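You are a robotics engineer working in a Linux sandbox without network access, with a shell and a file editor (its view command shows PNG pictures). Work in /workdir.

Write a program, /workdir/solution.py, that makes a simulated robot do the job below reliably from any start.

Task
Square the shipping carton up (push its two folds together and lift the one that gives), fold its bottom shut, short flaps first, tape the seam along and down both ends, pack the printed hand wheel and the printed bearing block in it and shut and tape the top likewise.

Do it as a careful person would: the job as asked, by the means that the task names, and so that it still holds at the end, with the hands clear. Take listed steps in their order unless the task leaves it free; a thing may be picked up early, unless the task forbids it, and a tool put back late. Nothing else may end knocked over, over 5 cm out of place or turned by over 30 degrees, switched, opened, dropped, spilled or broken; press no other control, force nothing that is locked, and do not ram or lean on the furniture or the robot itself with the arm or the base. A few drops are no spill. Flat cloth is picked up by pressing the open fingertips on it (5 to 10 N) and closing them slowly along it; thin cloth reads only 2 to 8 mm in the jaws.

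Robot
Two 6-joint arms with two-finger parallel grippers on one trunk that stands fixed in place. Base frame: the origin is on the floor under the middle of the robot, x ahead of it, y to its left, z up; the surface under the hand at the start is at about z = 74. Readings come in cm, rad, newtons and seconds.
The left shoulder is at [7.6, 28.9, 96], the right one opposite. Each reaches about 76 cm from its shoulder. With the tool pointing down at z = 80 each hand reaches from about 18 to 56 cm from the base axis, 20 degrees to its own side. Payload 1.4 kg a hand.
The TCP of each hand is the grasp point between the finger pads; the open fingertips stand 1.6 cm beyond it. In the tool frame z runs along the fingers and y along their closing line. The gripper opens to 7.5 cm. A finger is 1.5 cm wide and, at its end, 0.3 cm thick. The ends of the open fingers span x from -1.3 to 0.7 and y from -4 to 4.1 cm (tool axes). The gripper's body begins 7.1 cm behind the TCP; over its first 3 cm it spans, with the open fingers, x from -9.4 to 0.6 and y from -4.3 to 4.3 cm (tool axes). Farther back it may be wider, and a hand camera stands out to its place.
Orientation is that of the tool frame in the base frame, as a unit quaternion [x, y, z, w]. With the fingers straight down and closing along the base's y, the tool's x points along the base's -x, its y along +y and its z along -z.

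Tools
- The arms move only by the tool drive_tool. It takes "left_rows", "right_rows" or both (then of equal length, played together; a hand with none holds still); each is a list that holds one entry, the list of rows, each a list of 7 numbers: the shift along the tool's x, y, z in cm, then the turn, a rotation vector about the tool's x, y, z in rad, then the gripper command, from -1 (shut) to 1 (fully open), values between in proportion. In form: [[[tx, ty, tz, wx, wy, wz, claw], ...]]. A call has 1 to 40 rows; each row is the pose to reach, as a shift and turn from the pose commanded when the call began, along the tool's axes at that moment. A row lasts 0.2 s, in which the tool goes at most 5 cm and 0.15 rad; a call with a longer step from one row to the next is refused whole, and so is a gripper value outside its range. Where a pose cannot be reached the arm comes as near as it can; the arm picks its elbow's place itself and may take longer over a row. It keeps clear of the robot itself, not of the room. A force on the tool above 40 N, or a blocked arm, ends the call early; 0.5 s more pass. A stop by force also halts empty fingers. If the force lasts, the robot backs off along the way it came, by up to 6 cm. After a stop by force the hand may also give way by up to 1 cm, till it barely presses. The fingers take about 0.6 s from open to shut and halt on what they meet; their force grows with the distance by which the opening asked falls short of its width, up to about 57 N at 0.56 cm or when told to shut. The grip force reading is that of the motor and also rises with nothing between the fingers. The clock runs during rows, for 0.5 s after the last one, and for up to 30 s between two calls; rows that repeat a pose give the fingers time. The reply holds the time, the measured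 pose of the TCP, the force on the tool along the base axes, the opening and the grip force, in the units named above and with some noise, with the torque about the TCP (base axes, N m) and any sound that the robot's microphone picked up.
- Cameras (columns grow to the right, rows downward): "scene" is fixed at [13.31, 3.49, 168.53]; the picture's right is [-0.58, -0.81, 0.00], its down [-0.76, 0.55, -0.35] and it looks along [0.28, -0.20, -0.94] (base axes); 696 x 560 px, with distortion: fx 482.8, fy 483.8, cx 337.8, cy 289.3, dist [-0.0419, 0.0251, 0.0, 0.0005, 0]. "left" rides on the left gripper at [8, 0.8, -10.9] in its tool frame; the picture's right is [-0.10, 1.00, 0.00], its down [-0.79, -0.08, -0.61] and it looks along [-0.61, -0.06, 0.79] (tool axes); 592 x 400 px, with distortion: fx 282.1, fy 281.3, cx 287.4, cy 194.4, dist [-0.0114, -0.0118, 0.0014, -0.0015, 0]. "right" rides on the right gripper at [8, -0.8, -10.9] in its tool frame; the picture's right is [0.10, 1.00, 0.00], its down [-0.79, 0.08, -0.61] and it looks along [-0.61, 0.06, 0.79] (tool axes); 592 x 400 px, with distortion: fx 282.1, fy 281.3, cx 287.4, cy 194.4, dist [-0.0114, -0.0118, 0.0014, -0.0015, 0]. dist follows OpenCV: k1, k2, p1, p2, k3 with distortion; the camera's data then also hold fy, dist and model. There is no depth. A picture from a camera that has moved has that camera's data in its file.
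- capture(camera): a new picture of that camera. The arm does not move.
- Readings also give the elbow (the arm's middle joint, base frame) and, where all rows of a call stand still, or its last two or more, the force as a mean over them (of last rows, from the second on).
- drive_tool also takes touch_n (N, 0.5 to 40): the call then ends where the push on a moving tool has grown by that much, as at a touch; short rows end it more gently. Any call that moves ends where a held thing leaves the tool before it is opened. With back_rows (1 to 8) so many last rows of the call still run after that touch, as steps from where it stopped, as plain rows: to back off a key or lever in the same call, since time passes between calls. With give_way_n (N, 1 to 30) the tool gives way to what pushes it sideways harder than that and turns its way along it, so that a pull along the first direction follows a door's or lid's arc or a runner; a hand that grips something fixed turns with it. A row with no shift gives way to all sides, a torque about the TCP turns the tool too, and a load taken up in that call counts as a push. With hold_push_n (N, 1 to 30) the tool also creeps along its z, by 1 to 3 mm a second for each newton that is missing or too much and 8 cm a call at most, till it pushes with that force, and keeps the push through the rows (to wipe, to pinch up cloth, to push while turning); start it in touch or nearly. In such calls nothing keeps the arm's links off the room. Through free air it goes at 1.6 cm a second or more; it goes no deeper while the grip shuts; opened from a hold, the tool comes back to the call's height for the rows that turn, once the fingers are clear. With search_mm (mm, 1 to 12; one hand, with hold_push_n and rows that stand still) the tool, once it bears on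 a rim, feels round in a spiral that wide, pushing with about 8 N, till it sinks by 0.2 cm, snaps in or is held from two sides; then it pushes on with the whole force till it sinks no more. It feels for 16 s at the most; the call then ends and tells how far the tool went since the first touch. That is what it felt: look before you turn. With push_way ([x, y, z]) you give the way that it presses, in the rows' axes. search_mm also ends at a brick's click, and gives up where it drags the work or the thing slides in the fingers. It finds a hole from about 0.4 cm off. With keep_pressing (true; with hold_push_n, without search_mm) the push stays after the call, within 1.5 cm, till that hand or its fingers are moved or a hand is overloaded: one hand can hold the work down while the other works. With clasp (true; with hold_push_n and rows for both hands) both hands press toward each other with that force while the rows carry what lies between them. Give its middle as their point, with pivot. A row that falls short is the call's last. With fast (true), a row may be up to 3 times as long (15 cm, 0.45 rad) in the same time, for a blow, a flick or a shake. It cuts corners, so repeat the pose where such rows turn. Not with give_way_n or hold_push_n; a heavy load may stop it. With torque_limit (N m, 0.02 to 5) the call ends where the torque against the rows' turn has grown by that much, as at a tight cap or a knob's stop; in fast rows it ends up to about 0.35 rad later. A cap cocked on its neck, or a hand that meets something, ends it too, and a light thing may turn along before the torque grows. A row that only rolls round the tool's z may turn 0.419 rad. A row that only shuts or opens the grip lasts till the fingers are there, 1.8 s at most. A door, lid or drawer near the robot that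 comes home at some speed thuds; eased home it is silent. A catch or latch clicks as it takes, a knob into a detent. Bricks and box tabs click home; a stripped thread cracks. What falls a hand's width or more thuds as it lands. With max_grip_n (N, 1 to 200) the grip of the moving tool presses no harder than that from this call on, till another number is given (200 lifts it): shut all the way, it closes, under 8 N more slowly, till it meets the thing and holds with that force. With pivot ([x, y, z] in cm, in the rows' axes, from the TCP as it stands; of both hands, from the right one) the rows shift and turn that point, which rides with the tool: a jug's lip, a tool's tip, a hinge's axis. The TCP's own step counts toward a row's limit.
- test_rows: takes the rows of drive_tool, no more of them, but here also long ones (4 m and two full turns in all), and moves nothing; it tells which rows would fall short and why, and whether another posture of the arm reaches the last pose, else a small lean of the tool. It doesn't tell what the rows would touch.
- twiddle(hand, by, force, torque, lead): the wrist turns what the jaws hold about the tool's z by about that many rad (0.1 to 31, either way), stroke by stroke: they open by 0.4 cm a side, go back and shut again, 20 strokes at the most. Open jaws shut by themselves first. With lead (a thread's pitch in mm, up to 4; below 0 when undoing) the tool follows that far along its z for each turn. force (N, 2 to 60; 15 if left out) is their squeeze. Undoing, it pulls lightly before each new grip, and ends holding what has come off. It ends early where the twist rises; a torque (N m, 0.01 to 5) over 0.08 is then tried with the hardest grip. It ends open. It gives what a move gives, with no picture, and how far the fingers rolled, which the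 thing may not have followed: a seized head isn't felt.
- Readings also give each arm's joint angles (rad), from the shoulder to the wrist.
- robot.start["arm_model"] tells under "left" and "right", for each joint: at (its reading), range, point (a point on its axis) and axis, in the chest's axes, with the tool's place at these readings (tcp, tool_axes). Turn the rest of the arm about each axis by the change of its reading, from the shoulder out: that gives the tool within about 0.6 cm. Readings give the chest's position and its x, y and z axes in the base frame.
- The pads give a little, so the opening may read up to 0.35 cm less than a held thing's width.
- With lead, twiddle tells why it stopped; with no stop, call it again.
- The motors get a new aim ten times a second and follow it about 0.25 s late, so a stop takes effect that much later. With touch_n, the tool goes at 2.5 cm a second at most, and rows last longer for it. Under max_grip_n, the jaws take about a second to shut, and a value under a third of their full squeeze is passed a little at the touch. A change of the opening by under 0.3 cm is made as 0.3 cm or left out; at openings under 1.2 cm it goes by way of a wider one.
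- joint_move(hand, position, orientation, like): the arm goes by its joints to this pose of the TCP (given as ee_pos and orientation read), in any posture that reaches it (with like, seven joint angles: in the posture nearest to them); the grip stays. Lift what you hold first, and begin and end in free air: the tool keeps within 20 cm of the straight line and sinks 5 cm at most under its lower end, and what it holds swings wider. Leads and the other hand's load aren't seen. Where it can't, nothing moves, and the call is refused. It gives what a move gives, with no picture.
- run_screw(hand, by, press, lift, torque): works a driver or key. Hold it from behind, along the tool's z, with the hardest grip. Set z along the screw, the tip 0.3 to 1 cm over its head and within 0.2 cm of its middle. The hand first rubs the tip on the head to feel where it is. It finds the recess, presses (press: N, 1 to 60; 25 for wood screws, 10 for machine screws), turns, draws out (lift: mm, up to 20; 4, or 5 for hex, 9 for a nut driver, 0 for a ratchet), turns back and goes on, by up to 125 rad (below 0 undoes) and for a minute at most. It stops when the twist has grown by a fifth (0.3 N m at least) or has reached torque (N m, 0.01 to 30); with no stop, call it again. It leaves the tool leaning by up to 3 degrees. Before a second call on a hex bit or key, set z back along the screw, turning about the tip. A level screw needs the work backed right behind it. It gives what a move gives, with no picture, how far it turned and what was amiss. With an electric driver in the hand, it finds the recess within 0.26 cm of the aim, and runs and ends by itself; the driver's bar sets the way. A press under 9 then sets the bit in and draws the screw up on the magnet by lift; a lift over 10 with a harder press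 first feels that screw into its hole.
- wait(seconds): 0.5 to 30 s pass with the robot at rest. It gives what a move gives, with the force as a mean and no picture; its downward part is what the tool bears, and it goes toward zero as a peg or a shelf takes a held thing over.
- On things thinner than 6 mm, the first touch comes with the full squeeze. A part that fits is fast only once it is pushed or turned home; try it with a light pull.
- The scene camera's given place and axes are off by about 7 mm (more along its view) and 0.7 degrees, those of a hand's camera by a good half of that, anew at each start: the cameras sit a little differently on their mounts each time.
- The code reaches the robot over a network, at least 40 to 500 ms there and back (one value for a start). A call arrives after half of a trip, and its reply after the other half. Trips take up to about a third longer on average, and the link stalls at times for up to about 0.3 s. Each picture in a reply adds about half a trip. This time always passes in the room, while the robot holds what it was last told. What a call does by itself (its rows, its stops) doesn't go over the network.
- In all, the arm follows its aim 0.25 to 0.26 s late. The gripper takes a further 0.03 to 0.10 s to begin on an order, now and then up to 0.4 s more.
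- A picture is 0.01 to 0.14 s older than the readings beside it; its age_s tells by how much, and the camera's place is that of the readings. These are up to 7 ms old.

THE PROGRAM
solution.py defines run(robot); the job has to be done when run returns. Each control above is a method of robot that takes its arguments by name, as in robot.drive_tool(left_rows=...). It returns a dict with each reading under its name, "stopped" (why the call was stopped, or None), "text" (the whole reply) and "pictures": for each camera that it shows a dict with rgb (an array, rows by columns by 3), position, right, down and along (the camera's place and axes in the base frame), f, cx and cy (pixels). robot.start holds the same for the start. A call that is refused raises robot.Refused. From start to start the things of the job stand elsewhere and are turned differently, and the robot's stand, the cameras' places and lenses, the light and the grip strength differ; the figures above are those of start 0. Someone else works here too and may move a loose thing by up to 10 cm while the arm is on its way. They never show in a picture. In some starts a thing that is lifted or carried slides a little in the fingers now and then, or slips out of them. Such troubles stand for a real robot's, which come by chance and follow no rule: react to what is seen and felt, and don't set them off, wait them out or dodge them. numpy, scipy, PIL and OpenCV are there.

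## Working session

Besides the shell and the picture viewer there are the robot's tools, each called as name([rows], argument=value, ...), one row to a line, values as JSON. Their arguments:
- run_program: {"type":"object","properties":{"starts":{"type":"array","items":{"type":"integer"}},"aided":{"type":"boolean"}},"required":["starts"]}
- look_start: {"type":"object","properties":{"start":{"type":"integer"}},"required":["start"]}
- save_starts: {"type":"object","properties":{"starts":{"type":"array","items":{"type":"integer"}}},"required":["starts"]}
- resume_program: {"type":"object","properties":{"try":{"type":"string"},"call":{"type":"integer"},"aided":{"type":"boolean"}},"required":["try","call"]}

Start 0 reads:
time_s: 0.0
left_ee_pos: [32.23, 8.73, 95.23]
left_orientation: [0.001, 1.0, -0.003, 0.001]
left_wrist_force: [0.3, -0.9, -0.1]
left_ft_torque: [-0.03, 0.01, -0.01]
left_width: 7.49
left_grasp_force: 0.1
left_joint angles: [0.606, 0.389, 0.0, 1.47, 1.279, 1.567, 0.602]
left_elbow: [15.9, 23.19, 120.39]
right_ee_pos: [35.29, -22.84, 100.01]
right_orientation: [-0.002, 1.0, 0.003, 0.002]
right_wrist_force: [-0.1, -1.0, -1.1]
right_ft_torque: [0.0, -0.01, 0.02]
right_width: 7.49
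right_grasp_force: 0.0
right_joint angles: [0.208, 0.279, 0.0, 1.426, 1.433, 1.566, 0.204]
right_elbow: [15.1, -28.1, 121.38]
chest position: [-0.0, -0.0, 96.01]
chest axes: [[1.0, 0.0, 0.0], [0.0, 1.0, 0.0], [0.0, 0.0, 1.0]]
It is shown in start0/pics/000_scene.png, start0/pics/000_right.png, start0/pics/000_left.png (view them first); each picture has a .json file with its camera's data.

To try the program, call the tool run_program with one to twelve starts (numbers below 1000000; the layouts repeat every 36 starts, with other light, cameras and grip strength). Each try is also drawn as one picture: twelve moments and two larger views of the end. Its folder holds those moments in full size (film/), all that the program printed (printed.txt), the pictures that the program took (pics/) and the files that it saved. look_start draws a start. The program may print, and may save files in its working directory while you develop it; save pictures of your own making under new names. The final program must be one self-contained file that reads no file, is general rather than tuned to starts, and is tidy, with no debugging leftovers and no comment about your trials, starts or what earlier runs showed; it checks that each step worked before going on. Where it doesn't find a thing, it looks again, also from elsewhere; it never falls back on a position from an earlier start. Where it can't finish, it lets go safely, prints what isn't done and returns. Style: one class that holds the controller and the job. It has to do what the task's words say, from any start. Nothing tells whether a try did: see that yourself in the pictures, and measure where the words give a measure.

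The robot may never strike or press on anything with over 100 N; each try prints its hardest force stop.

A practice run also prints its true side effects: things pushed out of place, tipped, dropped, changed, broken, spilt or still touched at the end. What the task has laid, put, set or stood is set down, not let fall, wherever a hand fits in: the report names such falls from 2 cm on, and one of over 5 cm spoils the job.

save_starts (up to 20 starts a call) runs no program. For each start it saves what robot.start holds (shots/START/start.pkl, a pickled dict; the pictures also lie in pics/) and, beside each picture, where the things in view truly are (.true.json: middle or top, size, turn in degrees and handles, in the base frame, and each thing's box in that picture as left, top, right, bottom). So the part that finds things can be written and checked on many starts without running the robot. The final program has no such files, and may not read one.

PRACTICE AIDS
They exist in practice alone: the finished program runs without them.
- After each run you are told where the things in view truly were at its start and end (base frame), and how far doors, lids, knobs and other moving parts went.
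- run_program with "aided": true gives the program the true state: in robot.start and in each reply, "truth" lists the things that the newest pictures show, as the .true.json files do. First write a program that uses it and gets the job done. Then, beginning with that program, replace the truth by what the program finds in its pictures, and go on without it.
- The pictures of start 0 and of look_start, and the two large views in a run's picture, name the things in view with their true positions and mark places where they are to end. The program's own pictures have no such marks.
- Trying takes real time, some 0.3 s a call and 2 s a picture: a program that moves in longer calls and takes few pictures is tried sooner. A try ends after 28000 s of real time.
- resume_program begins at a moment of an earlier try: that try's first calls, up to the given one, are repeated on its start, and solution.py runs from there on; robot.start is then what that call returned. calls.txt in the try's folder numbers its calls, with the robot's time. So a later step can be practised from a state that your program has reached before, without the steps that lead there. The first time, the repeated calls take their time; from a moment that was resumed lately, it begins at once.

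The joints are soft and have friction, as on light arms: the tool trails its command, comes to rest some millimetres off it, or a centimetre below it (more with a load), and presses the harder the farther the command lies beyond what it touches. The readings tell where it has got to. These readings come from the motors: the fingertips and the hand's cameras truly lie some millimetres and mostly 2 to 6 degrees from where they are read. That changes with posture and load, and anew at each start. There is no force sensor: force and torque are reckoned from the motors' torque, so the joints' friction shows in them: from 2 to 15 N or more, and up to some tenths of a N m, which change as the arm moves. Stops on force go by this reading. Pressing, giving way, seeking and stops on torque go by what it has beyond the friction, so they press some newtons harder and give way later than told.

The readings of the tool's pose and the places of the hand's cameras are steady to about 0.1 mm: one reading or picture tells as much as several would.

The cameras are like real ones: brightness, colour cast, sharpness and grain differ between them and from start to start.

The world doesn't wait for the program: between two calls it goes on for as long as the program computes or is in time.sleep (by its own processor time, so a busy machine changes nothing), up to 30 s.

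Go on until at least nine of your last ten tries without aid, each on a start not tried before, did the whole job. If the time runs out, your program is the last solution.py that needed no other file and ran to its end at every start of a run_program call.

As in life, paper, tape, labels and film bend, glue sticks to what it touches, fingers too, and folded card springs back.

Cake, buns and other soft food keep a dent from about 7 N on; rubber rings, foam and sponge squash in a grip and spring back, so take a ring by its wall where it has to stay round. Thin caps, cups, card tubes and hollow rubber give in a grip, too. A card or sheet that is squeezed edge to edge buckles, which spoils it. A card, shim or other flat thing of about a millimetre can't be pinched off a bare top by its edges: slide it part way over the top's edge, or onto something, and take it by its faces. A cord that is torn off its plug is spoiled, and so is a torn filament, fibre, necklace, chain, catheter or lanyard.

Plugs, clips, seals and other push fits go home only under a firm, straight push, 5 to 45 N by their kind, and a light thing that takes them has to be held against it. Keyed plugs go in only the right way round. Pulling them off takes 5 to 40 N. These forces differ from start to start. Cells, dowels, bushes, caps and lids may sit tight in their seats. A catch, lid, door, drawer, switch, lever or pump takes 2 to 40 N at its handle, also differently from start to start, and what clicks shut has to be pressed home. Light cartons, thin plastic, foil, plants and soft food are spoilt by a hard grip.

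```bash
cd /workdir; ls -laR . | head -50; cat start0/pics/*.json; nproc; free -g; python3 -c "import numpy, scipy, cv2, PIL; print(numpy.__version__, scipy.__version__, cv2.__version__, PIL.__version__)"; python3 --version
```

```text
.:
total 16
drwxr-xr-x  4 agent agent 4096 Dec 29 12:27 .
drwxr-xr-x 22 root  root  4096 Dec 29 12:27 ..
drwxr-xr-x  2 agent agent 4096 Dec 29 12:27 pics
drwxr-xr-x  3 agent agent 4096 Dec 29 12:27 start0

./pics:
total 8
drwxr-xr-x 2 agent agent 4096 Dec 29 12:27 .
drwxr-xr-x 4 agent agent 4096 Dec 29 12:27 ..

./start0:
total 12
drwxr-xr-x 3 agent agent 4096 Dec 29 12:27 .
drwxr-xr-x 4 agent agent 4096 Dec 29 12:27 ..
drwxr-xr-x 2 agent agent 4096 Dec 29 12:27 pics

./start0/pics:
total 1220
drwxr-xr-x 2 agent agent   4096 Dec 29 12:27 .
drwxr-xr-x 3 agent agent   4096 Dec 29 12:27 ..
-rw-r--r-- 1 agent agent    276 Jan  1  1970 000_left.json
-rw-r--r-- 1 agent agent 327264 Jan  1  1970 000_left.png
-rw-r--r-- 1 agent agent    276 Jan  1  1970 000_right.json
-rw-r--r-- 1 agent agent 343749 Jan  1  1970 000_right.png
-rw-r--r-- 1 agent agent    269 Jan  1  1970 000_scene.json
-rw-r--r-- 1 agent agent 555349 Jan  1  1970 000_scene.png
{"position": [24.17, 9.63, 106.09], "right": [0.1009, 0.9949, -0.0052], "down": [0.7864, -0.0765, 0.613], "along": [0.6095, -0.0659, -0.7901], "f": 282.1, "cx": 287.4, "cy": 194.4, "fy": 281.3, "dist": [-0.0114, -0.0118, 0.0014, -0.0015, 0], "model": "radial", "age_s": 0.114}{"position": [27.19, -23.62, 110.84], "right": [-0.0996, 0.9951, 0.0048], "down": [0.7855, 0.0757, 0.6143], "along": [0.6108, 0.0649, -0.789], "f": 282.1, "cx": 287.4, "cy": 194.4, "fy": 281.3, "dist": [-0.0114, -0.0118, 0.0014, -0.0015, 0], "model": "radial", "age_s": 0.111}{"position": [13.31, 3.49, 168.53], "right": [-0.583, -0.8125,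 0.0], "down": [-0.7621, 0.5468, -0.3467], "along": [0.2817, -0.2021, -0.938], "f": 482.8, "cx": 337.8, "cy": 289.3, "fy": 483.8, "dist": [-0.0419, 0.0251, 0.0, 0.0005, 0], "model": "radial", "age_s": 0.117}2
               total        used        free      shared  buff/cache   available
Mem:               3           0           3           0           0           3
Swap:              0           0           0
2.3.5 1.16.1 4.12.0 12.3.0
Python 3.13.15
```

View /workdir/start0/pics/000_scene.png

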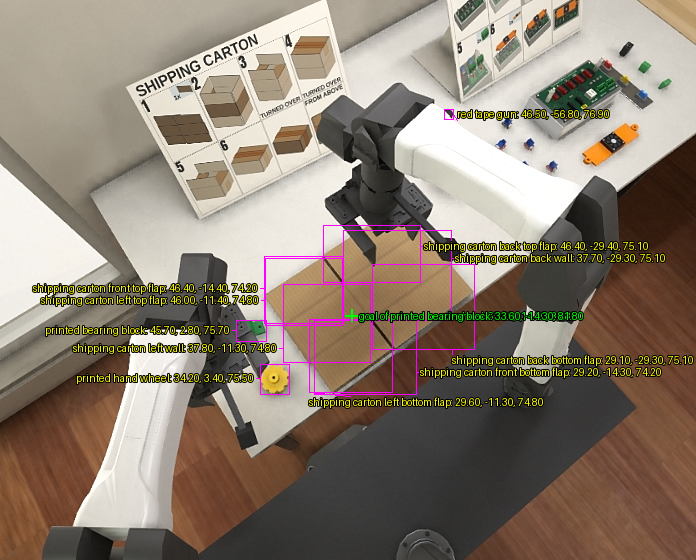

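View /workdir/start0/pics/000_right.png

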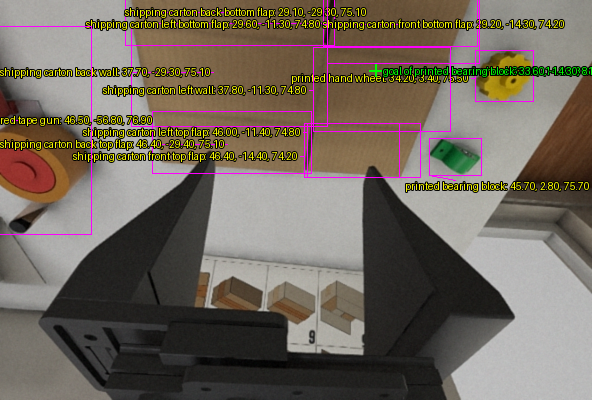

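View /workdir/start0/pics/000_left.png

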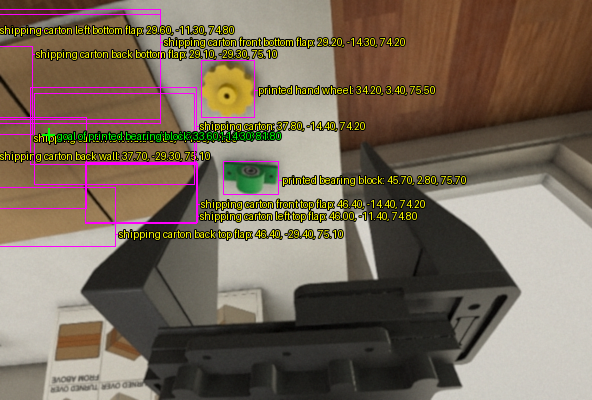

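save_starts(starts=[0,1,2,3,4,5,6,7,8,9,10,11,12,13,14,15,16,17,18,19])

```text
shots/0: start.pkl, pics/000_scene.true.json, pics/000_right.true.json, pics/000_left.true.json
shots/1: start.pkl, pics/000_scene.true.json, pics/000_right.true.json, pics/000_left.true.json
shots/2: start.pkl, pics/000_scene.true.json, pics/000_right.true.json, pics/000_left.true.json
shots/3: start.pkl, pics/000_scene.true.json, pics/000_right.true.json, pics/000_left.true.json
shots/4: start.pkl, pics/000_scene.true.json, pics/000_right.true.json, pics/000_left.true.json
shots/5: start.pkl, pics/000_scene.true.json, pics/000_right.true.json, pics/000_left.true.json
shots/6: start.pkl, pics/000_scene.true.json, pics/000_right.true.json, pics/000_left.true.json
shots/7: start.pkl, pics/000_scene.true.json, pics/000_right.true.json, pics/000_left.true.json
shots/8: start.pkl, pics/000_scene.true.json, pics/000_right.true.json, pics/000_left.true.json
shots/9: start.pkl, pics/000_scene.true.json, pics/000_right.true.json, pics/000_left.true.json
shots/10: start.pkl, pics/000_scene.true.json, pics/000_right.true.json, pics/000_left.true.json
shots/11: start.pkl, pics/000_scene.true.json, pics/000_right.true.json, pics/000_left.true.json
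shots/12: start.pkl, pics/000_scene.true.json, pics/000_right.true.json, pics/000_left.true.json
shots/13: start.pkl, pics/000_scene.true.json, pics/000_right.true.json, pics/000_left.true.json
shots/14: start.pkl, pics/000_scene.true.json, pics/000_right.true.json, pics/000_left.true.json
shots/15: start.pkl, pics/000_scene.true.json, pics/000_right.true.json, pics/000_left.true.json
shots/16: start.pkl, pics/000_scene.true.json, pics/000_right.true.json, pics/000_left.true.json
shots/17: start.pkl, pics/000_scene.true.json, pics/000_right.true.json, pics/000_left.true.json
shots/18: start.pkl, pics/000_scene.true.json, pics/000_right.true.json, pics/000_left.true.json
shots/19: start.pkl, pics/000_scene.true.json, pics/000_right.true.json, pics/000_left.true.json
```

look_start(start=1)

```text
time_s: 0.0
left_ee_pos: [36.92, 46.1, 95.04]
left_orientation: [-0.001, 1.0, 0.005, 0.001]
left_wrist_force: [-0.1, 0.0, 0.2]
left_ft_torque: [0.02, -0.04, -0.04]
left_width: 7.49
left_grasp_force: 0.0
left_joint angles: [-0.424, 0.449, 0.0, 1.389, 1.297, 1.58, -0.421]
left_elbow: [18.32, 35.51, 119.78]
right_ee_pos: [35.79, -25.09, 95.2]
right_orientation: [-0.001, 1.0, -0.002, 0.0]
right_wrist_force: [0.5, -0.8, 0.4]
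right_ft_torque: [0.0, -0.01, -0.01]
right_width: 7.49
right_grasp_force: 0.0
right_joint angles: [0.143, 0.286, 0.0, 1.609, 1.248, 1.574, 0.141]
right_elbow: [15.3, -28.61, 121.28]
chest position: [0.0, -0.01, 96.0]
chest axes: [[1.0, 0.0, 0.0], [0.0, 1.0, 0.0], [0.0, 0.0, 1.0]]
pictures: runs/002_start1/pics/000_scene.png, runs/002_start1/pics/000_right.png, runs/002_start1/pics/000_left.png
```

```bash
cd /workdir; cat shots/0/pics/000_scene.true.json | python3 -m json.tool --compact; echo; python3 - <<'E'
import pickle
d=pickle.load(open('shots/0/start.pkl','rb'))
for k,v in d.items():
    if k=='pictures':
        for c,p in v.items(): print(c,{a:(b if a!='rgb' else b.shape) for a,b in p.items()})
    else: print(k,v)
E
```

```text
{"time_s":0.0,"things":[{"name":"shipping carton","centre":[37.8,-14.4,74.2],"size":[21.0,9.6,0.4],"yaw":-90.0,"tilt":0,"foot_top_z":[74.0,74.3]},{"name":"printed hand wheel","centre":[34.2,3.4,75.5],"size":[5.1,5.1,3.0],"yaw":-122.0,"tilt":0,"foot_top_z":[74.0,77.0],"box":[260,364,289,394]},{"name":"shipping carton inside","top":[33.6,-14.3,81.8],"size":[19.8,13.8],"yaw":-90.0},{"name":"printed bearing block","centre":[45.7,2.8,75.7],"size":[7.2,2.8,3.4],"yaw":-108.0,"tilt":0,"foot_top_z":[74.0,77.4],"box":[236,320,266,341]},{"name":"shipping carton back wall","centre":[37.7,-29.3,75.1],"moves":"turns","axis":[-1.0,0.0,0.0],"pivot":[37.7,-39.8,74.9],"now":178.0,"shut_open":[90.0,0.0],"box":[343,230,451,320]},{"name":"shipping carton back bottom flap","centre":[29.1,-29.3,75.1],"handles":[[26.1,-32.7,75.1]],"moves":"turns","axis":[0.0,-1.0,0.0],"pivot":[32.9,-29.3,75.1],"now":0.0,"shut_open":[90.0,0.0],"box":[372,264,474,349]},{"name":"shipping carton left wall","centre":[37.8,-11.3,74.8],"moves":"turns","axis":[-1.0,0.0,0.0],"pivot":[37.8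,-18.8,74.9],"now":2.0,"shut_open":[90.0,0.0],"box":[283,284,370,362]},{"name":"shipping carton front bottom flap","centre":[29.2,-14.3,74.2],"handles":[[26.2,-10.9,74.2]],"moves":"turns","axis":[0.0,1.0,0.0],"pivot":[33.0,-14.3,74.2],"now":0.0,"shut_open":[90.0,0.0],"box":[314,320,416,394]},{"name":"shipping carton back top flap","centre":[46.4,-29.4,75.1],"handles":[[49.3,-29.4,75.1]],"moves":"turns","axis":[0.0,1.0,0.0],"pivot":[42.6,-29.4,75.1],"now":0.0,"shut_open":[90.0,0.0],"box":[323,225,420,282]},{"name":"shipping carton left bottom flap","centre":[29.6,-11.3,74.8],"handles":[[26.6,-13.7,74.9]],"moves":"turns","axis":[0.0,-1.0,0.03],"pivot":[33.4,-11.3,74.8],"now":0.0,"shut_open":[90.0,0.0],"box":[309,319,392,392]},{"name":"shipping carton front top flap","centre":[46.4,-14.4,74.2],"handles":[[49.4,-14.4,74.2]],"moves":"turns","axis":[0.0,-1.0,0.0],"pivot":[42.6,-14.4,74.2],"now":0.0,"shut_open":[90.0,0.0],"box":[264,256,343,323]},{"name":"shipping carton left top flap","centre":[46.0,-11.4,74.8],"handles":[[49.0,-11.4,74.8]],"moves":"turns","axis":[0.0,1.0,-0.03],"pivot":[42.2,-11.4,74.8],"now":0.0,"shut_open":[90.0,0.0],"box":[265,258,342,325]},{"name":"red tape gun","centre":[46.5,-56.8,76.9],"size":[30.7,12.5,5.8],"yaw":1.0,"tilt":0,"foot_top_z":[74.0,79.8],"handles":[[37.2,-58.8,76.9]],"box":[444,109,453,119]}]}

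stopped None
text time_s: 0.0
left_ee_pos: [32.23, 8.73, 95.23]
left_orientation: [0.001, 1.0, -0.003, 0.001]
left_wrist_force: [0.3, -0.9, -0.1]
left_ft_torque: [-0.03, 0.01, -0.01]
left_width: 7.49
left_grasp_force: 0.1
left_joint angles: [0.606, 0.389, 0.0, 1.47, 1.279, 1.567, 0.602]
left_elbow: [15.9, 23.19, 120.39]
right_ee_pos: [35.29, -22.84, 100.01]
right_orientation: [-0.002, 1.0, 0.003, 0.002]
right_wrist_force: [-0.1, -1.0, -1.1]
right_ft_torque: [0.0, -0.01, 0.02]
right_width: 7.49
right_grasp_force: 0.0
right_joint angles: [0.208, 0.279, 0.0, 1.426, 1.433, 1.566, 0.204]
right_elbow: [15.1, -28.1, 121.38]
chest position: [-0.0, -0.0, 96.01]
chest axes: [[1.0, 0.0, 0.0], [0.0, 1.0, 0.0], [0.0, 0.0, 1.0]]
time_s 0.0
left_ee_pos [32.23, 8.73, 95.23]
left_orientation [0.001, 1.0, -0.003, 0.001]
left_wrist_force [0.3, -0.9, -0.1]
left_ft_torque [-0.03, 0.01, -0.01]
left_width 7.49
left_grasp_force 0.1
left_joint angles [0.606, 0.389, 0.0, 1.47, 1.279, 1.567, 0.602]
left_elbow [15.9, 23.19, 120.39]
right_ee_pos [35.29, -22.84, 100.01]
right_orientation [-0.002, 1.0, 0.003, 0.002]
right_wrist_force [-0.1, -1.0, -1.1]
right_ft_torque [0.0, -0.01, 0.02]
right_width 7.49
right_grasp_force 0.0
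right_joint angles [0.208, 0.279, 0.0, 1.426, 1.433, 1.566, 0.204]
right_elbow [15.1, -28.1, 121.38]
chest position [-0.0, -0.0, 96.01]
chest axes [[1.0, 0.0, 0.0], [0.0, 1.0, 0.0], [0.0, 0.0, 1.0]]
scene {'position': array([ 13.31,   3.49, 168.53]), 'right': array([-0.583 , -0.8125,  0.    ]), 'down': array([-0.7621,  0.5468, -0.3467]), 'along': array([ 0.2817, -0.2021, -0.938 ]), 'f': 482.8, 'cx': 337.8, 'cy': 289.3, 'fy': 483.8, 'dist': array([-0.0419,  0.0251,  0.    ,  0.0005,  0.    ]), 'model': 'radial', 'age_s': 0.117, 'rgb': (560, 696, 3)}
right {'position': array([ 27.19, -23.62, 110.84]), 'right': array([-0.0996,  0.9951,  0.0048]), 'down': array([0.7855, 0.0757, 0.6143]), 'along': array([ 0.6108,  0.0649, -0.789 ]), 'f': 282.1, 'cx': 287.4, 'cy': 194.4, 'fy': 281.3, 'dist': array([-0.0114, -0.0118,  0.0014, -0.0015,  0.    ]), 'model': 'radial', 'age_s': 0.111, 'rgb': (400, 592, 3)}
left {'position': array([ 24.17,   9.63, 106.09]), 'right': array([ 0.1009,  0.9949, -0.0052]), 'down': array([ 0.7864, -0.0765,  0.613 ]), 'along': array([ 0.6095, -0.0659, -0.7901]), 'f': 282.1, 'cx': 287.4, 'cy': 194.4, 'fy': 281.3, 'dist': array([-0.0114, -0.0118,  0.0014, -0.0015,  0.    ]), 'model': 'radial', 'age_s': 0.114, 'rgb': (400, 592, 3)}
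arm_model {'left': {'at': [0.60545, 0.38868, 0.0, 1.46922, 1.27985, 1.56678, 0.60284], 'range': [[-2.58309, 3.01942], [-1.53589, 2.05949], [0.0, 0.0], [0.03491, 3.05433], [-1.53589, 1.53589], [0.03491, 3.10669], [-2.05949, 2.05949]], 'point': [[6.0, 30.0, -4.09], [7.64, 28.86, 0.0], [7.64, 28.86, 0.0], [15.87, 23.17, 24.43], [36.59, 8.83, 23.25], [39.86, 6.57, 15.87], [36.61, 8.79, 12.32]], 'axis': [[0.0, 0.0, -1.0], [0.5691, 0.8223, 0.0], [0.0, 0.0, 0.0], [0.5691, 0.8223, 0.0], [0.5691, 0.8223, 0.0], [0.8223, -0.5691, 0.0039], [-0.0009, 0.0056, 1.0]], 'slides': [False, False, False, False, False, False, False], 'tcp': [32.23, 8.73, -0.78], 'tool_axes': [[-1.0, 0.0026, -0.0009], [0.0026, 1.0, -0.0056], [0.0009, -0.0056, -1.0]]}, 'right': {'at': [0.20717, 0.27908, 0.0, 1.42628, 1.43257, 1.56643, 0.20455], 'range': [[-2.58309, 3.01942], [-1.53589, 2.05949], [0.0, 0.0], [0.03491, 3.05433], [-1.53589, 1.53589], [0.03491, 3.10669], [-2.05949, 2.05949]], 'point': [[6.0, -30.0, -4.09], [7.96, -29.59, 0.0], [7.96, -29.59, 0.0], [15.07, -28.09, 25.38], [39.62, -22.93, 28.04], [43.51, -22.11, 20.65], [39.66, -22.91, 17.11]], 'axis': [[0.0, 0.0, 1.0], [-0.2057, 0.9786, 0.0], [0.0, 0.0, 0.0], [-0.2057, 0.9786, 0.0], [-0.2057, 0.9786, 0.0], [-0.9786, -0.2057, -0.0037], [0.0027, 0.0051, -1.0]], 'slides': [False, False, False, False, False, False, False], 'tcp': [35.29, -22.85, 4.0], 'tool_axes': [[-1.0, -0.0027, -0.0027], [-0.0027, 1.0, 0.0051], [0.0027, 0.0051, -1.0]]}}
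```

View /workdir/runs/002_start1/pics/000_scene.png

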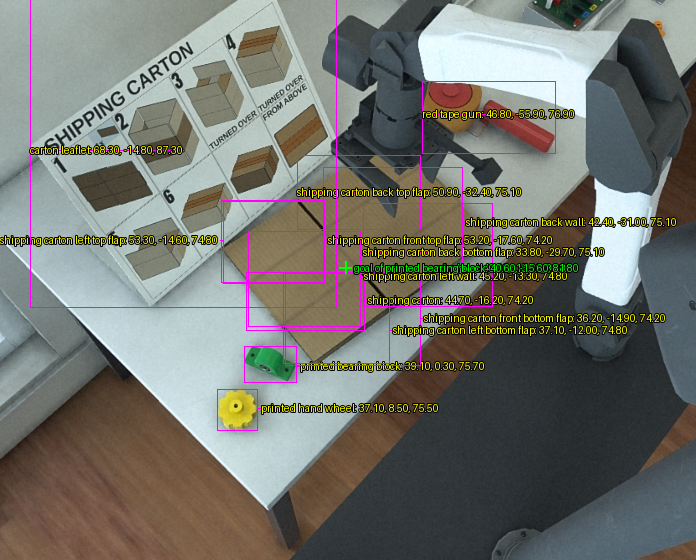

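save_starts(starts=[20,21,22,23,24,25,26,27,28,29,30,31,32,33,34,35])

```text
shots/20: start.pkl, pics/000_scene.true.json, pics/000_right.true.json, pics/000_left.true.json
shots/21: start.pkl, pics/000_scene.true.json, pics/000_right.true.json, pics/000_left.true.json
shots/22: start.pkl, pics/000_scene.true.json, pics/000_right.true.json, pics/000_left.true.json
shots/23: start.pkl, pics/000_scene.true.json, pics/000_right.true.json, pics/000_left.true.json
shots/24: start.pkl, pics/000_scene.true.json, pics/000_right.true.json, pics/000_left.true.json
shots/25: start.pkl, pics/000_scene.true.json, pics/000_right.true.json, pics/000_left.true.json
shots/26: start.pkl, pics/000_scene.true.json, pics/000_right.true.json, pics/000_left.true.json
shots/27: start.pkl, pics/000_scene.true.json, pics/000_right.true.json, pics/000_left.true.json
shots/28: start.pkl, pics/000_scene.true.json, pics/000_right.true.json, pics/000_left.true.json
shots/29: start.pkl, pics/000_scene.true.json, pics/000_right.true.json, pics/000_left.true.json
shots/30: start.pkl, pics/000_scene.true.json, pics/000_right.true.json, pics/000_left.true.json
shots/31: start.pkl, pics/000_scene.true.json, pics/000_right.true.json, pics/000_left.true.json
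shots/32: start.pkl, pics/000_scene.true.json, pics/000_right.true.json, pics/000_left.true.json
shots/33: start.pkl, pics/000_scene.true.json, pics/000_right.true.json, pics/000_left.true.json
shots/34: start.pkl, pics/000_scene.true.json, pics/000_right.true.json, pics/000_left.true.json
shots/35: start.pkl, pics/000_scene.true.json, pics/000_right.true.json, pics/000_left.true.json
```

```bash
cd /workdir; python3 - <<'E'
import pickle, json, numpy as np, cv2
for s in range(36):
    d=pickle.load(open(f'shots/{s}/start.pkl','rb'))
    T={}
    for c in ['scene','left','right']:
        for t in json.load(open(f'shots/{s}/pics/000_{c}.true.json'))['things']: T[t['name']]=t
    def f(n):
        t=T.get(n)
        return f"{t['centre'][0]:5.1f},{t['centre'][1]:5.1f},{t['centre'][2]:5.1f} y{t['yaw']:5.0f}" if t else '        --        '
    print(s,'C',f('shipping carton'),T['shipping carton']['size'],'W',f('printed hand wheel'),'B',f('printed bearing block'),'G',f('red tape gun'),'L',f('carton leaflet'))
    other=[n for n in T if 'carton' not in n and n not in ('printed hand wheel','printed bearing block','red tape gun')]
    print('     ',d['left_ee_pos'],d['right_ee_pos'],d['pictures']['scene']['position'],other,[n[16:] for n in T if 'wall' in n])
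ims=[]
for s in range(36):
    d=pickle.load(open(f'shots/{s}/start.pkl','rb'))
    im=cv2.resize(d['pictures']['scene']['rgb'][:,:,::-1],(464,373)); cv2.putText(im,str(s),(5,25),0,1,(0,0,255),2); ims.append(im)
for k in range(3):
    cv2.imwrite(f'/tmp/m{k}.png',np.vstack([np.hstack(ims[k*12+r*4:k*12+r*4+4]) for r in range(3)]))
E
```

```text
0 C  37.8,-14.4, 74.2 y  -90 [21.0, 9.6, 0.4] W  34.2,  3.4, 75.5 y -122 B  45.7,  2.8, 75.7 y -108 G  46.5,-56.8, 76.9 y    1 L         --        
      [32.23, 8.73, 95.23] [35.29, -22.84, 100.01] [ 13.31   3.49 168.53] [] ['back wall', 'left wall']
1 C  44.7,-16.2, 74.2 y  -99 [21.0, 9.6, 0.4] W  37.1,  8.5, 75.5 y    1 B  39.1,  0.3, 75.7 y   19 G  46.8,-55.9, 76.9 y    6 L  68.3,-14.8, 87.3 y  -91
      [36.92, 46.1, 95.04] [35.79, -25.09, 95.2] [  5.34  22.81 176.75] [] ['back wall', 'left wall']
2 C  40.9, -0.9, 74.2 y  -79 [21.0, 9.6, 0.4] W  60.6, 23.9, 75.5 y  101 B  36.4, 21.2, 75.7 y  141 G  44.3,-34.9, 76.9 y    5 L  67.1, -2.8, 87.3 y  -87
      [28.93, 56.37, 95.31] [32.25, -8.79, 95.31] [  8.64  62.51 161.74] [] ['back wall', 'left wall']Traceback (most recent call last):
  File "<stdin>", line 10, in <module>
KeyError: 'shipping carton'
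```

```bash
cd /workdir; python3 - <<'E'
import pickle, json, numpy as np, cv2
for s in range(36):
    d=pickle.load(open(f'shots/{s}/start.pkl','rb'))
    T={}
    for c in ['scene','left','right']:
        for t in json.load(open(f'shots/{s}/pics/000_{c}.true.json'))['things']: T[t['name']]=t
    def f(n):
        t=T.get(n)
        return f"{t['centre'][0]:5.1f},{t['centre'][1]:5.1f},{t['centre'][2]:5.1f} y{t['yaw']:5.0f}" if t else '        --        '
    print(s,'C',f('shipping carton'),T.get('shipping carton',{}).get('size'),'W',f('printed hand wheel'),'B',f('printed bearing block'),'G',f('red tape gun'),'L',f('carton leaflet'))
    other=[n for n in T if 'carton' not in n and n not in ('printed hand wheel','printed bearing block','red tape gun')]
    print('     ',d['left_ee_pos'],d['right_ee_pos'],d['pictures']['scene']['position'],other,[(n[16:],T[n]['centre'],T[n]['now']) for n in T if 'wall' in n])
ims=[]
for s in range(36):
    d=pickle.load(open(f'shots/{s}/start.pkl','rb'))
    im=cv2.resize(d['pictures']['scene']['rgb'][:,:,::-1],(464,373)); cv2.putText(im,str(s),(5,25),0,1,(0,0,255),2); ims.append(im)
for k in range(3):
    cv2.imwrite(f'/tmp/m{k}.png',np.vstack([np.hstack(ims[k*12+r*4:k*12+r*4+4]) for r in range(3)]))
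E
```

```text
0 C  37.8,-14.4, 74.2 y  -90 [21.0, 9.6, 0.4] W  34.2,  3.4, 75.5 y -122 B  45.7,  2.8, 75.7 y -108 G  46.5,-56.8, 76.9 y    1 L         --        
      [32.23, 8.73, 95.23] [35.29, -22.84, 100.01] [ 13.31   3.49 168.53] [] [('back wall', [37.7, -29.3, 75.1], 178.0), ('left wall', [37.8, -11.3, 74.8], 2.0)]
1 C  44.7,-16.2, 74.2 y  -99 [21.0, 9.6, 0.4] W  37.1,  8.5, 75.5 y    1 B  39.1,  0.3, 75.7 y   19 G  46.8,-55.9, 76.9 y    6 L  68.3,-14.8, 87.3 y  -91
      [36.92, 46.1, 95.04] [35.79, -25.09, 95.2] [  5.34  22.81 176.75] [] [('back wall', [42.4, -31.0, 75.1], 178.0), ('left wall', [45.2, -13.3, 74.8], 2.0)]
2 C  40.9, -0.9, 74.2 y  -79 [21.0, 9.6, 0.4] W  60.6, 23.9, 75.5 y  101 B  36.4, 21.2, 75.7 y  141 G  44.3,-34.9, 76.9 y    5 L  67.1, -2.8, 87.3 y  -87
      [28.93, 56.37, 95.31] [32.25, -8.79, 95.31] [  8.64  62.51 161.74] [] [('back wall', [43.8, -15.6, 75.1], 178.0), ('left wall', [40.3, 2.0, 74.8], 2.0)]
3 C         --         None W  31.4,  0.3, 75.5 y  110 B  41.8,  2.6, 75.7 y  -29 G  47.8,-60.5, 76.9 y    1 L         --        
      [38.06, 43.95, 94.93] [32.58, -31.97, 95.2] [ 12.81   9.35 181.01] [] [('back wall', [44.2, -34.5, 75.1], 178.0), ('left wall', [47.5, -16.8, 74.8], 2.0)]
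4 C  44.4, -4.4, 74.2 y  -90 [21.0, 9.6, 0.4] W  36.5, 17.6, 75.5 y  164 B  44.9, 16.7, 75.7 y -101 G  43.6,-39.4, 76.9 y   14 L         --        
      [28.73, 16.96, 100.75] [32.29, -8.56, 95.2] [  7.59  59.72 130.4 ] [] [('left wall', [44.4, -1.4, 74.8], 2.0), ('back wall', [44.5, -19.4, 75.1], 178.0)]
5 C  43.2,-20.5, 74.2 y  -90 [21.0, 9.6, 0.4] W  30.4,  1.7, 75.5 y  -97 B  53.9, -5.1, 75.7 y -125 G  46.6,-59.1, 76.9 y   10 L         --        
      [38.55, 42.55, 94.83] [30.6, -32.54, 95.16] [ 13.86  10.22 187.11] [] [('back wall', [43.2, -35.5, 75.1], 178.0), ('left wall', [43.2, -17.5, 74.8], 2.0)]
6 C  47.1,-20.2, 74.2 y  -75 [21.0, 9.6, 0.4] W  46.2,  1.4, 75.5 y  130 B  36.6, -1.6, 75.7 y   74 G  53.5,-56.3, 76.9 y   16 L         --        
      [30.05, 39.45, 98.22] [29.88, -25.84, 97.54] [ 23.56  17.11 178.14] [] [('left wall', [46.3, -17.3, 74.8], 2.0), ('back wall', [51.1, -34.7, 75.1], 178.0)]
7 C         --         None W  23.9, 12.1, 75.5 y   75 B  48.1,  9.4, 75.7 y  -25 G  41.6,-49.1, 76.9 y   10 L         --        
      [33.45, 51.56, 95.16] [31.93, -53.2, 95.21] [  9.93  30.36 180.26] ['stepper driver', 'fan mount', 'control unit'] []
8 C  49.6,-17.5, 74.2 y -103 [21.0, 9.6, 0.4] W  52.1,  9.9, 75.5 y    8 B  44.0,  3.8, 75.7 y  -54 G  48.8,-52.7, 76.9 y   13 L         --        
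      [36.36, 47.01, 94.99] [31.76, -23.4, 97.34] [ 19.67   9.45 179.29] [] [('back wall', [46.2, -32.0, 75.1], 178.0), ('left wall', [50.3, -14.5, 74.8], 2.0)]
9 C  45.9,-10.9, 74.2 y  -86 [21.0, 9.6, 0.4] W  35.6,  8.7, 75.5 y  158 B  46.3,  9.5, 75.7 y  164 G  50.2,-45.8, 76.9 y    2 L  75.4, -8.4, 87.3 y  -94
      [27.65, 44.25, 95.18] [34.52, -19.17, 95.2] [ 25.66  32.6  174.1 ] [] [('back wall', [46.9, -25.8, 75.1], 178.0), ('left wall', [45.6, -7.9, 74.8], 2.0)]
10 C  53.2,-15.5, 74.2 y  -90 [21.0, 9.6, 0.4] W  59.0,  1.0, 75.5 y -139 B  43.4, 11.3, 75.7 y  150 G         --         L         --        
      [28.41, 42.8, 99.88] [28.73, -17.02, 101.08] [ 28.38   0.27 183.56] [] [('left wall', [53.2, -12.5, 74.8], 2.0), ('back wall', [53.2, -30.5, 75.1], 178.0)]
11 C  48.9,-16.6, 74.2 y  -58 [21.0, 9.6, 0.4] W  44.5,  3.3, 75.5 y -166 B  67.0,  3.2, 75.7 y -149 G         --         L         --        
      [29.11, 41.87, 95.13] [32.87, -21.98, 98.74] [ 30.45  25.88 177.57] [] [('left wall', [47.3, -14.0, 74.8], 2.0), ('back wall', [56.9, -29.2, 75.1], 178.0)]
12 C  49.9, -3.8, 74.2 y  -90 [21.0, 9.6, 0.4] W  44.3, 23.8, 75.5 y -159 B  57.7, 13.1, 75.7 y  100 G  52.6,-42.8, 76.9 y    6 L         --        
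      [34.25, 19.51, 95.2] [31.59, -10.92, 95.22] [ 17.89  16.68 166.97] [] [('back wall', [50.0, -18.8, 75.1], 178.0), ('left wall', [49.8, -0.8, 74.8], 2.0)]
13 C  34.1, -9.4, 74.2 y  -55 [21.0, 9.6, 0.4] W  26.6, 12.6, 75.5 y   97 B  54.5,  8.3, 75.7 y  -49 G  40.8,-47.2, 76.9 y   18 L  73.8,-23.4, 87.3 y  -91
      [27.5, 43.97, 97.97] [37.59, -20.61, 95.32] [ 10.35  -7.33 185.48] [] [('back wall', [42.8, -21.7, 75.1], 178.0), ('left wall', [32.4, -6.9, 74.8], 2.0)]
14 C  39.6, -3.8, 74.2 y -117 [21.0, 9.6, 0.4] W  28.9, 17.6, 75.5 y   -6 B  56.5, 16.6, 75.7 y  153 G  40.4,-45.2, 76.9 y   -4 L  68.4,-21.8, 87.3 y  -91
      [24.44, 48.08, 102.16] [32.12, -9.47, 95.3] [  6.9   10.99 183.71] [] [('back wall', [32.9, -17.2, 75.1], 178.0), ('left wall', [41.0, -1.1, 74.8], 2.0)]
15 C  45.5, -8.2, 74.2 y  -82 [21.0, 9.6, 0.4] W  35.9, 13.7, 75.5 y  -26 B  56.4, 16.3, 75.7 y -122 G         --         L  71.9,-11.0, 87.3 y  -84
      [33.03, 52.07, 95.14] [30.03, -14.47, 98.77] [ 11.77  33.08 174.75] [] [('left wall', [45.0, -5.2, 74.8], 2.0), ('back wall', [47.6, -23.0, 75.1], 178.0)]
16 C         --         None W  58.1,  4.3, 75.5 y -122 B  32.5,  1.6, 75.7 y -133 G  44.3,-53.9, 76.9 y   10 L  74.6,-38.9, 87.3 y  -97
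      [30.19, 38.95, 94.93] [34.12, -29.18, 95.2] [  3.46  -5.5  184.65] [] [('back wall', [40.1, -33.7, 75.1], 178.0), ('left wall', [34.1, -16.8, 74.8], 2.0)]
17 C  44.7,-24.8, 74.2 y  -83 [21.0, 9.6, 0.4] W  38.3,  1.7, 75.5 y   49 B  54.2,  0.3, 75.7 y   75 G         --         L         --        
      [30.51, 38.26, 98.38] [26.0, -29.77, 101.52] [-24.55  46.59 187.38] [] [('left wall', [44.4, -21.9, 74.8], 2.0), ('back wall', [46.6, -39.7, 75.1], 178.0)]
18 C  44.7,-12.5, 74.2 y  -89 [21.0, 9.6, 0.4] W  35.5,  9.3, 75.5 y  100 B  47.3, 11.1, 75.7 y  165 G  50.8,-51.5, 76.9 y    3 L         --        
      [27.78, 43.86, 95.24] [33.23, -21.49, 98.29] [ 32.24  11.62 179.73] [] [('back wall', [45.1, -27.5, 75.1], 178.0), ('left wall', [44.6, -9.5, 74.8], 2.0)]
19 C  51.1,-16.5, 74.2 y  -91 [21.0, 9.6, 0.4] W  45.6,  7.1, 75.5 y  140 B  32.5, -1.9, 75.7 y    8 G  43.8,-50.8, 76.9 y    5 L  74.1,-18.4, 87.3 y  -85
      [28.98, 41.51, 95.03] [32.12, -22.99, 95.31] [ 11.41  17.57 174.39] [] [('back wall', [50.8, -31.4, 75.1], 178.0), ('left wall', [51.2, -13.4, 74.8], 2.0)]
20 C  42.9,-26.7, 74.2 y   -1 [21.0, 9.6, 0.4] W  48.8, -9.9, 75.5 y   41 B  35.8,  3.7, 75.7 y  122 G  47.7,-49.5, 76.9 y   14 L         --        
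      [31.1, 36.15, 95.1] [25.33, -30.31, 98.04] [ 17.59  18.3  178.39] [] [('left wall', [39.8, -26.6, 74.8], 2.0), ('back wall', [57.8, -26.9, 75.1], 178.0)]
21 C  50.4, -4.7, 74.2 y -108 [21.0, 9.6, 0.4] W  32.1,  0.6, 75.5 y -149 B  55.4, 13.3, 75.7 y  -18 G  47.3,-41.4, 76.9 y   26 L         --        
      [35.97, 16.49, 95.2] [34.81, -18.57, 95.21] [ 30.54   0.67 172.62] [] [('back wall', [45.8, -19.0, 75.1], 178.0), ('left wall', [51.4, -1.8, 74.8], 2.0)]
22 C  53.2,-10.5, 74.2 y  -90 [21.0, 9.6, 0.4] W  39.6, 14.7, 75.5 y  -90 B  64.1,  8.9, 75.7 y -167 G         --         L         --        
      [31.16, 12.04, 95.23] [30.12, -14.56, 101.11] [ 30.22 -36.71 172.27] [] [('left wall', [53.2, -7.5, 74.8], 2.0), ('back wall', [53.2, -25.5, 75.1], 178.0)]
23 C  37.5, -5.7, 74.2 y  -97 [21.0, 9.6, 0.4] W  52.8, 17.6, 75.5 y  126 B  41.9, 17.5, 75.7 y -157 G  47.8,-44.7, 76.9 y   -9 L  73.5,-12.7, 87.3 y  -85
      [28.45, 17.42, 100.33] [31.47, -11.19, 95.22] [  9.95   5.26 169.41] [] [('back wall', [35.7, -20.5, 75.1], 178.0), ('left wall', [37.9, -2.7, 74.8], 2.0)]
24 C  53.2,-15.5, 74.2 y  -90 [21.0, 9.6, 0.4] W  51.7, 12.2, 75.5 y -105 B  68.2, -0.7, 75.7 y  129 G         --         L         --        
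      [35.99, 48.21, 95.01] [34.9, -18.52, 95.2] [ 15.13  25.03 216.28] [] [('left wall', [53.2, -12.5, 74.8], 2.0), ('back wall', [53.2, -30.5, 75.1], 178.0)]
25 C  42.5,-15.6, 74.2 y  -75 [21.0, 9.6, 0.4] W  38.2,  5.2, 75.5 y -135 B  62.6, -6.3, 75.7 y   27 G         --         L         --        
      [29.43, 40.94, 95.25] [31.92, -23.27, 98.97] [ 23.7   10.63 179.91] [] [('left wall', [41.7, -12.7, 74.8], 2.0), ('back wall', [46.4, -30.0, 75.1], 178.0)]
26 C         --         None W  34.0, -5.9, 75.5 y   69 B  47.0, -1.5, 75.7 y   -5 G  46.1,-60.2, 76.9 y   16 L         --        
      [31.16, 36.12, 94.8] [32.89, -30.46, 98.69] [ 18.79  10.26 181.49] [] [('back wall', [40.9, -37.4, 75.1], 178.0), ('left wall', [35.1, -20.4, 74.8], 2.0)]
27 C  43.2, -5.5, 74.2 y  -90 [21.0, 9.6, 0.4] W  33.0,  9.2, 75.5 y   38 B  57.3, 16.7, 75.7 y   49 G  46.6,-44.1, 76.9 y   10 L         --        
      [32.35, 52.75, 95.18] [30.29, -14.13, 100.75] [ -2.89  18.55 216.5 ] [] [('back wall', [43.2, -20.5, 75.1], 178.0), ('left wall', [43.2, -2.5, 74.8], 2.0)]
28 C  43.6, -7.3, 74.2 y  -70 [21.0, 9.6, 0.4] W  64.6,  7.9, 75.5 y  178 B  41.4, 10.1, 75.7 y  141 G  47.0,-44.8, 76.9 y   -3 L         --        
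      [35.88, 16.52, 95.21] [29.27, -16.05, 100.48] [ 30.79  13.31 167.91] [] [('left wall', [42.6, -4.5, 74.8], 2.0), ('back wall', [48.7, -21.5, 75.1], 178.0)]
29 C  50.9, -6.0, 74.2 y -104 [21.0, 9.6, 0.4] W  31.8, 18.2, 75.5 y -120 B  42.9, 17.0, 75.7 y   25 G  49.1,-43.0, 76.9 y   -1 L         --        
      [25.29, 47.21, 101.44] [26.72, -45.07, 101.77] [ 23.56   3.01 183.45] ['stepper driver'] [('right wall', [46.5, -23.5, 74.4], 2.0), ('back wall', [47.2, -20.5, 75.1], 178.0)]
30 C  51.6,-14.7, 74.2 y -103 [21.0, 9.6, 0.4] W  47.4, 14.2, 75.5 y  123 B  41.1,  2.9, 75.7 y  163 G         --         L         --        
      [28.11, 43.28, 100.31] [28.66, -17.11, 101.4] [ 30.49   5.73 182.07] [] [('back wall', [48.2, -29.3, 75.1], 178.0), ('left wall', [52.2, -11.8, 74.8], 2.0)]
31 C  40.9, -7.0, 74.2 y  -98 [21.0, 9.6, 0.4] W  30.1, 15.7, 75.5 y    6 B  48.1,  8.0, 75.7 y  161 G  41.6,-44.1, 76.9 y   10 L  71.6,-15.0, 87.3 y  -90
      [30.98, 12.44, 97.38] [30.73, -13.0, 95.3] [ 13.65   9.11 170.22] [] [('back wall', [38.9, -21.8, 75.1], 178.0), ('left wall', [41.3, -4.0, 74.8], 2.0)]
32 C  50.5,-11.6, 74.2 y  -97 [21.0, 9.6, 0.4] W  37.0,  5.3, 75.5 y  -48 B  57.7,  7.7, 75.7 y -157 G         --         L         --        
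      [35.11, 49.44, 95.21] [29.93, -14.86, 100.09] [ 15.06  20.14 180.38] [] [('back wall', [48.6, -26.5, 75.1], 178.0), ('left wall', [50.9, -8.6, 74.8], 2.0)]
33 C  35.1,  2.4, 74.2 y  -77 [21.0, 9.6, 0.4] W  36.1, 21.6, 75.5 y  172 B  46.0, 24.4, 75.7 y  140 G  38.7,-41.5, 76.9 y    9 L  65.8,  1.4, 87.3 y -100
      [34.84, 25.07, 95.31] [26.94, -4.82, 95.29] [ 16.36  24.97 165.09] [] [('left wall', [34.5, 5.3, 74.8], 2.0), ('back wall', [38.5, -12.2, 75.1], 178.0)]
34 C  48.2,-20.5, 74.2 y  -90 [21.0, 9.6, 0.4] W  37.2,  2.3, 75.5 y  176 B  55.1, -5.3, 75.7 y  -33 G         --         L         --        
      [30.03, 39.72, 94.91] [31.98, -23.29, 95.18] [ 14.93  25.88 180.54] [] [('left wall', [48.2, -17.5, 74.8], 2.0), ('back wall', [48.2, -35.5, 75.1], 178.0)]
35 C  43.7,-18.2, 74.2 y  -65 [21.0, 9.6, 0.4] W  49.7,  3.3, 75.5 y   33 B  42.8,  2.0, 75.7 y   86 G         --         L         --        
      [29.66, 40.35, 95.13] [32.01, -23.15, 95.21] [ 23.18  18.28 178.35] [] [('left wall', [42.4, -15.5, 74.8], 2.0), ('back wall', [50.0, -31.8, 75.1], 178.0)]
```

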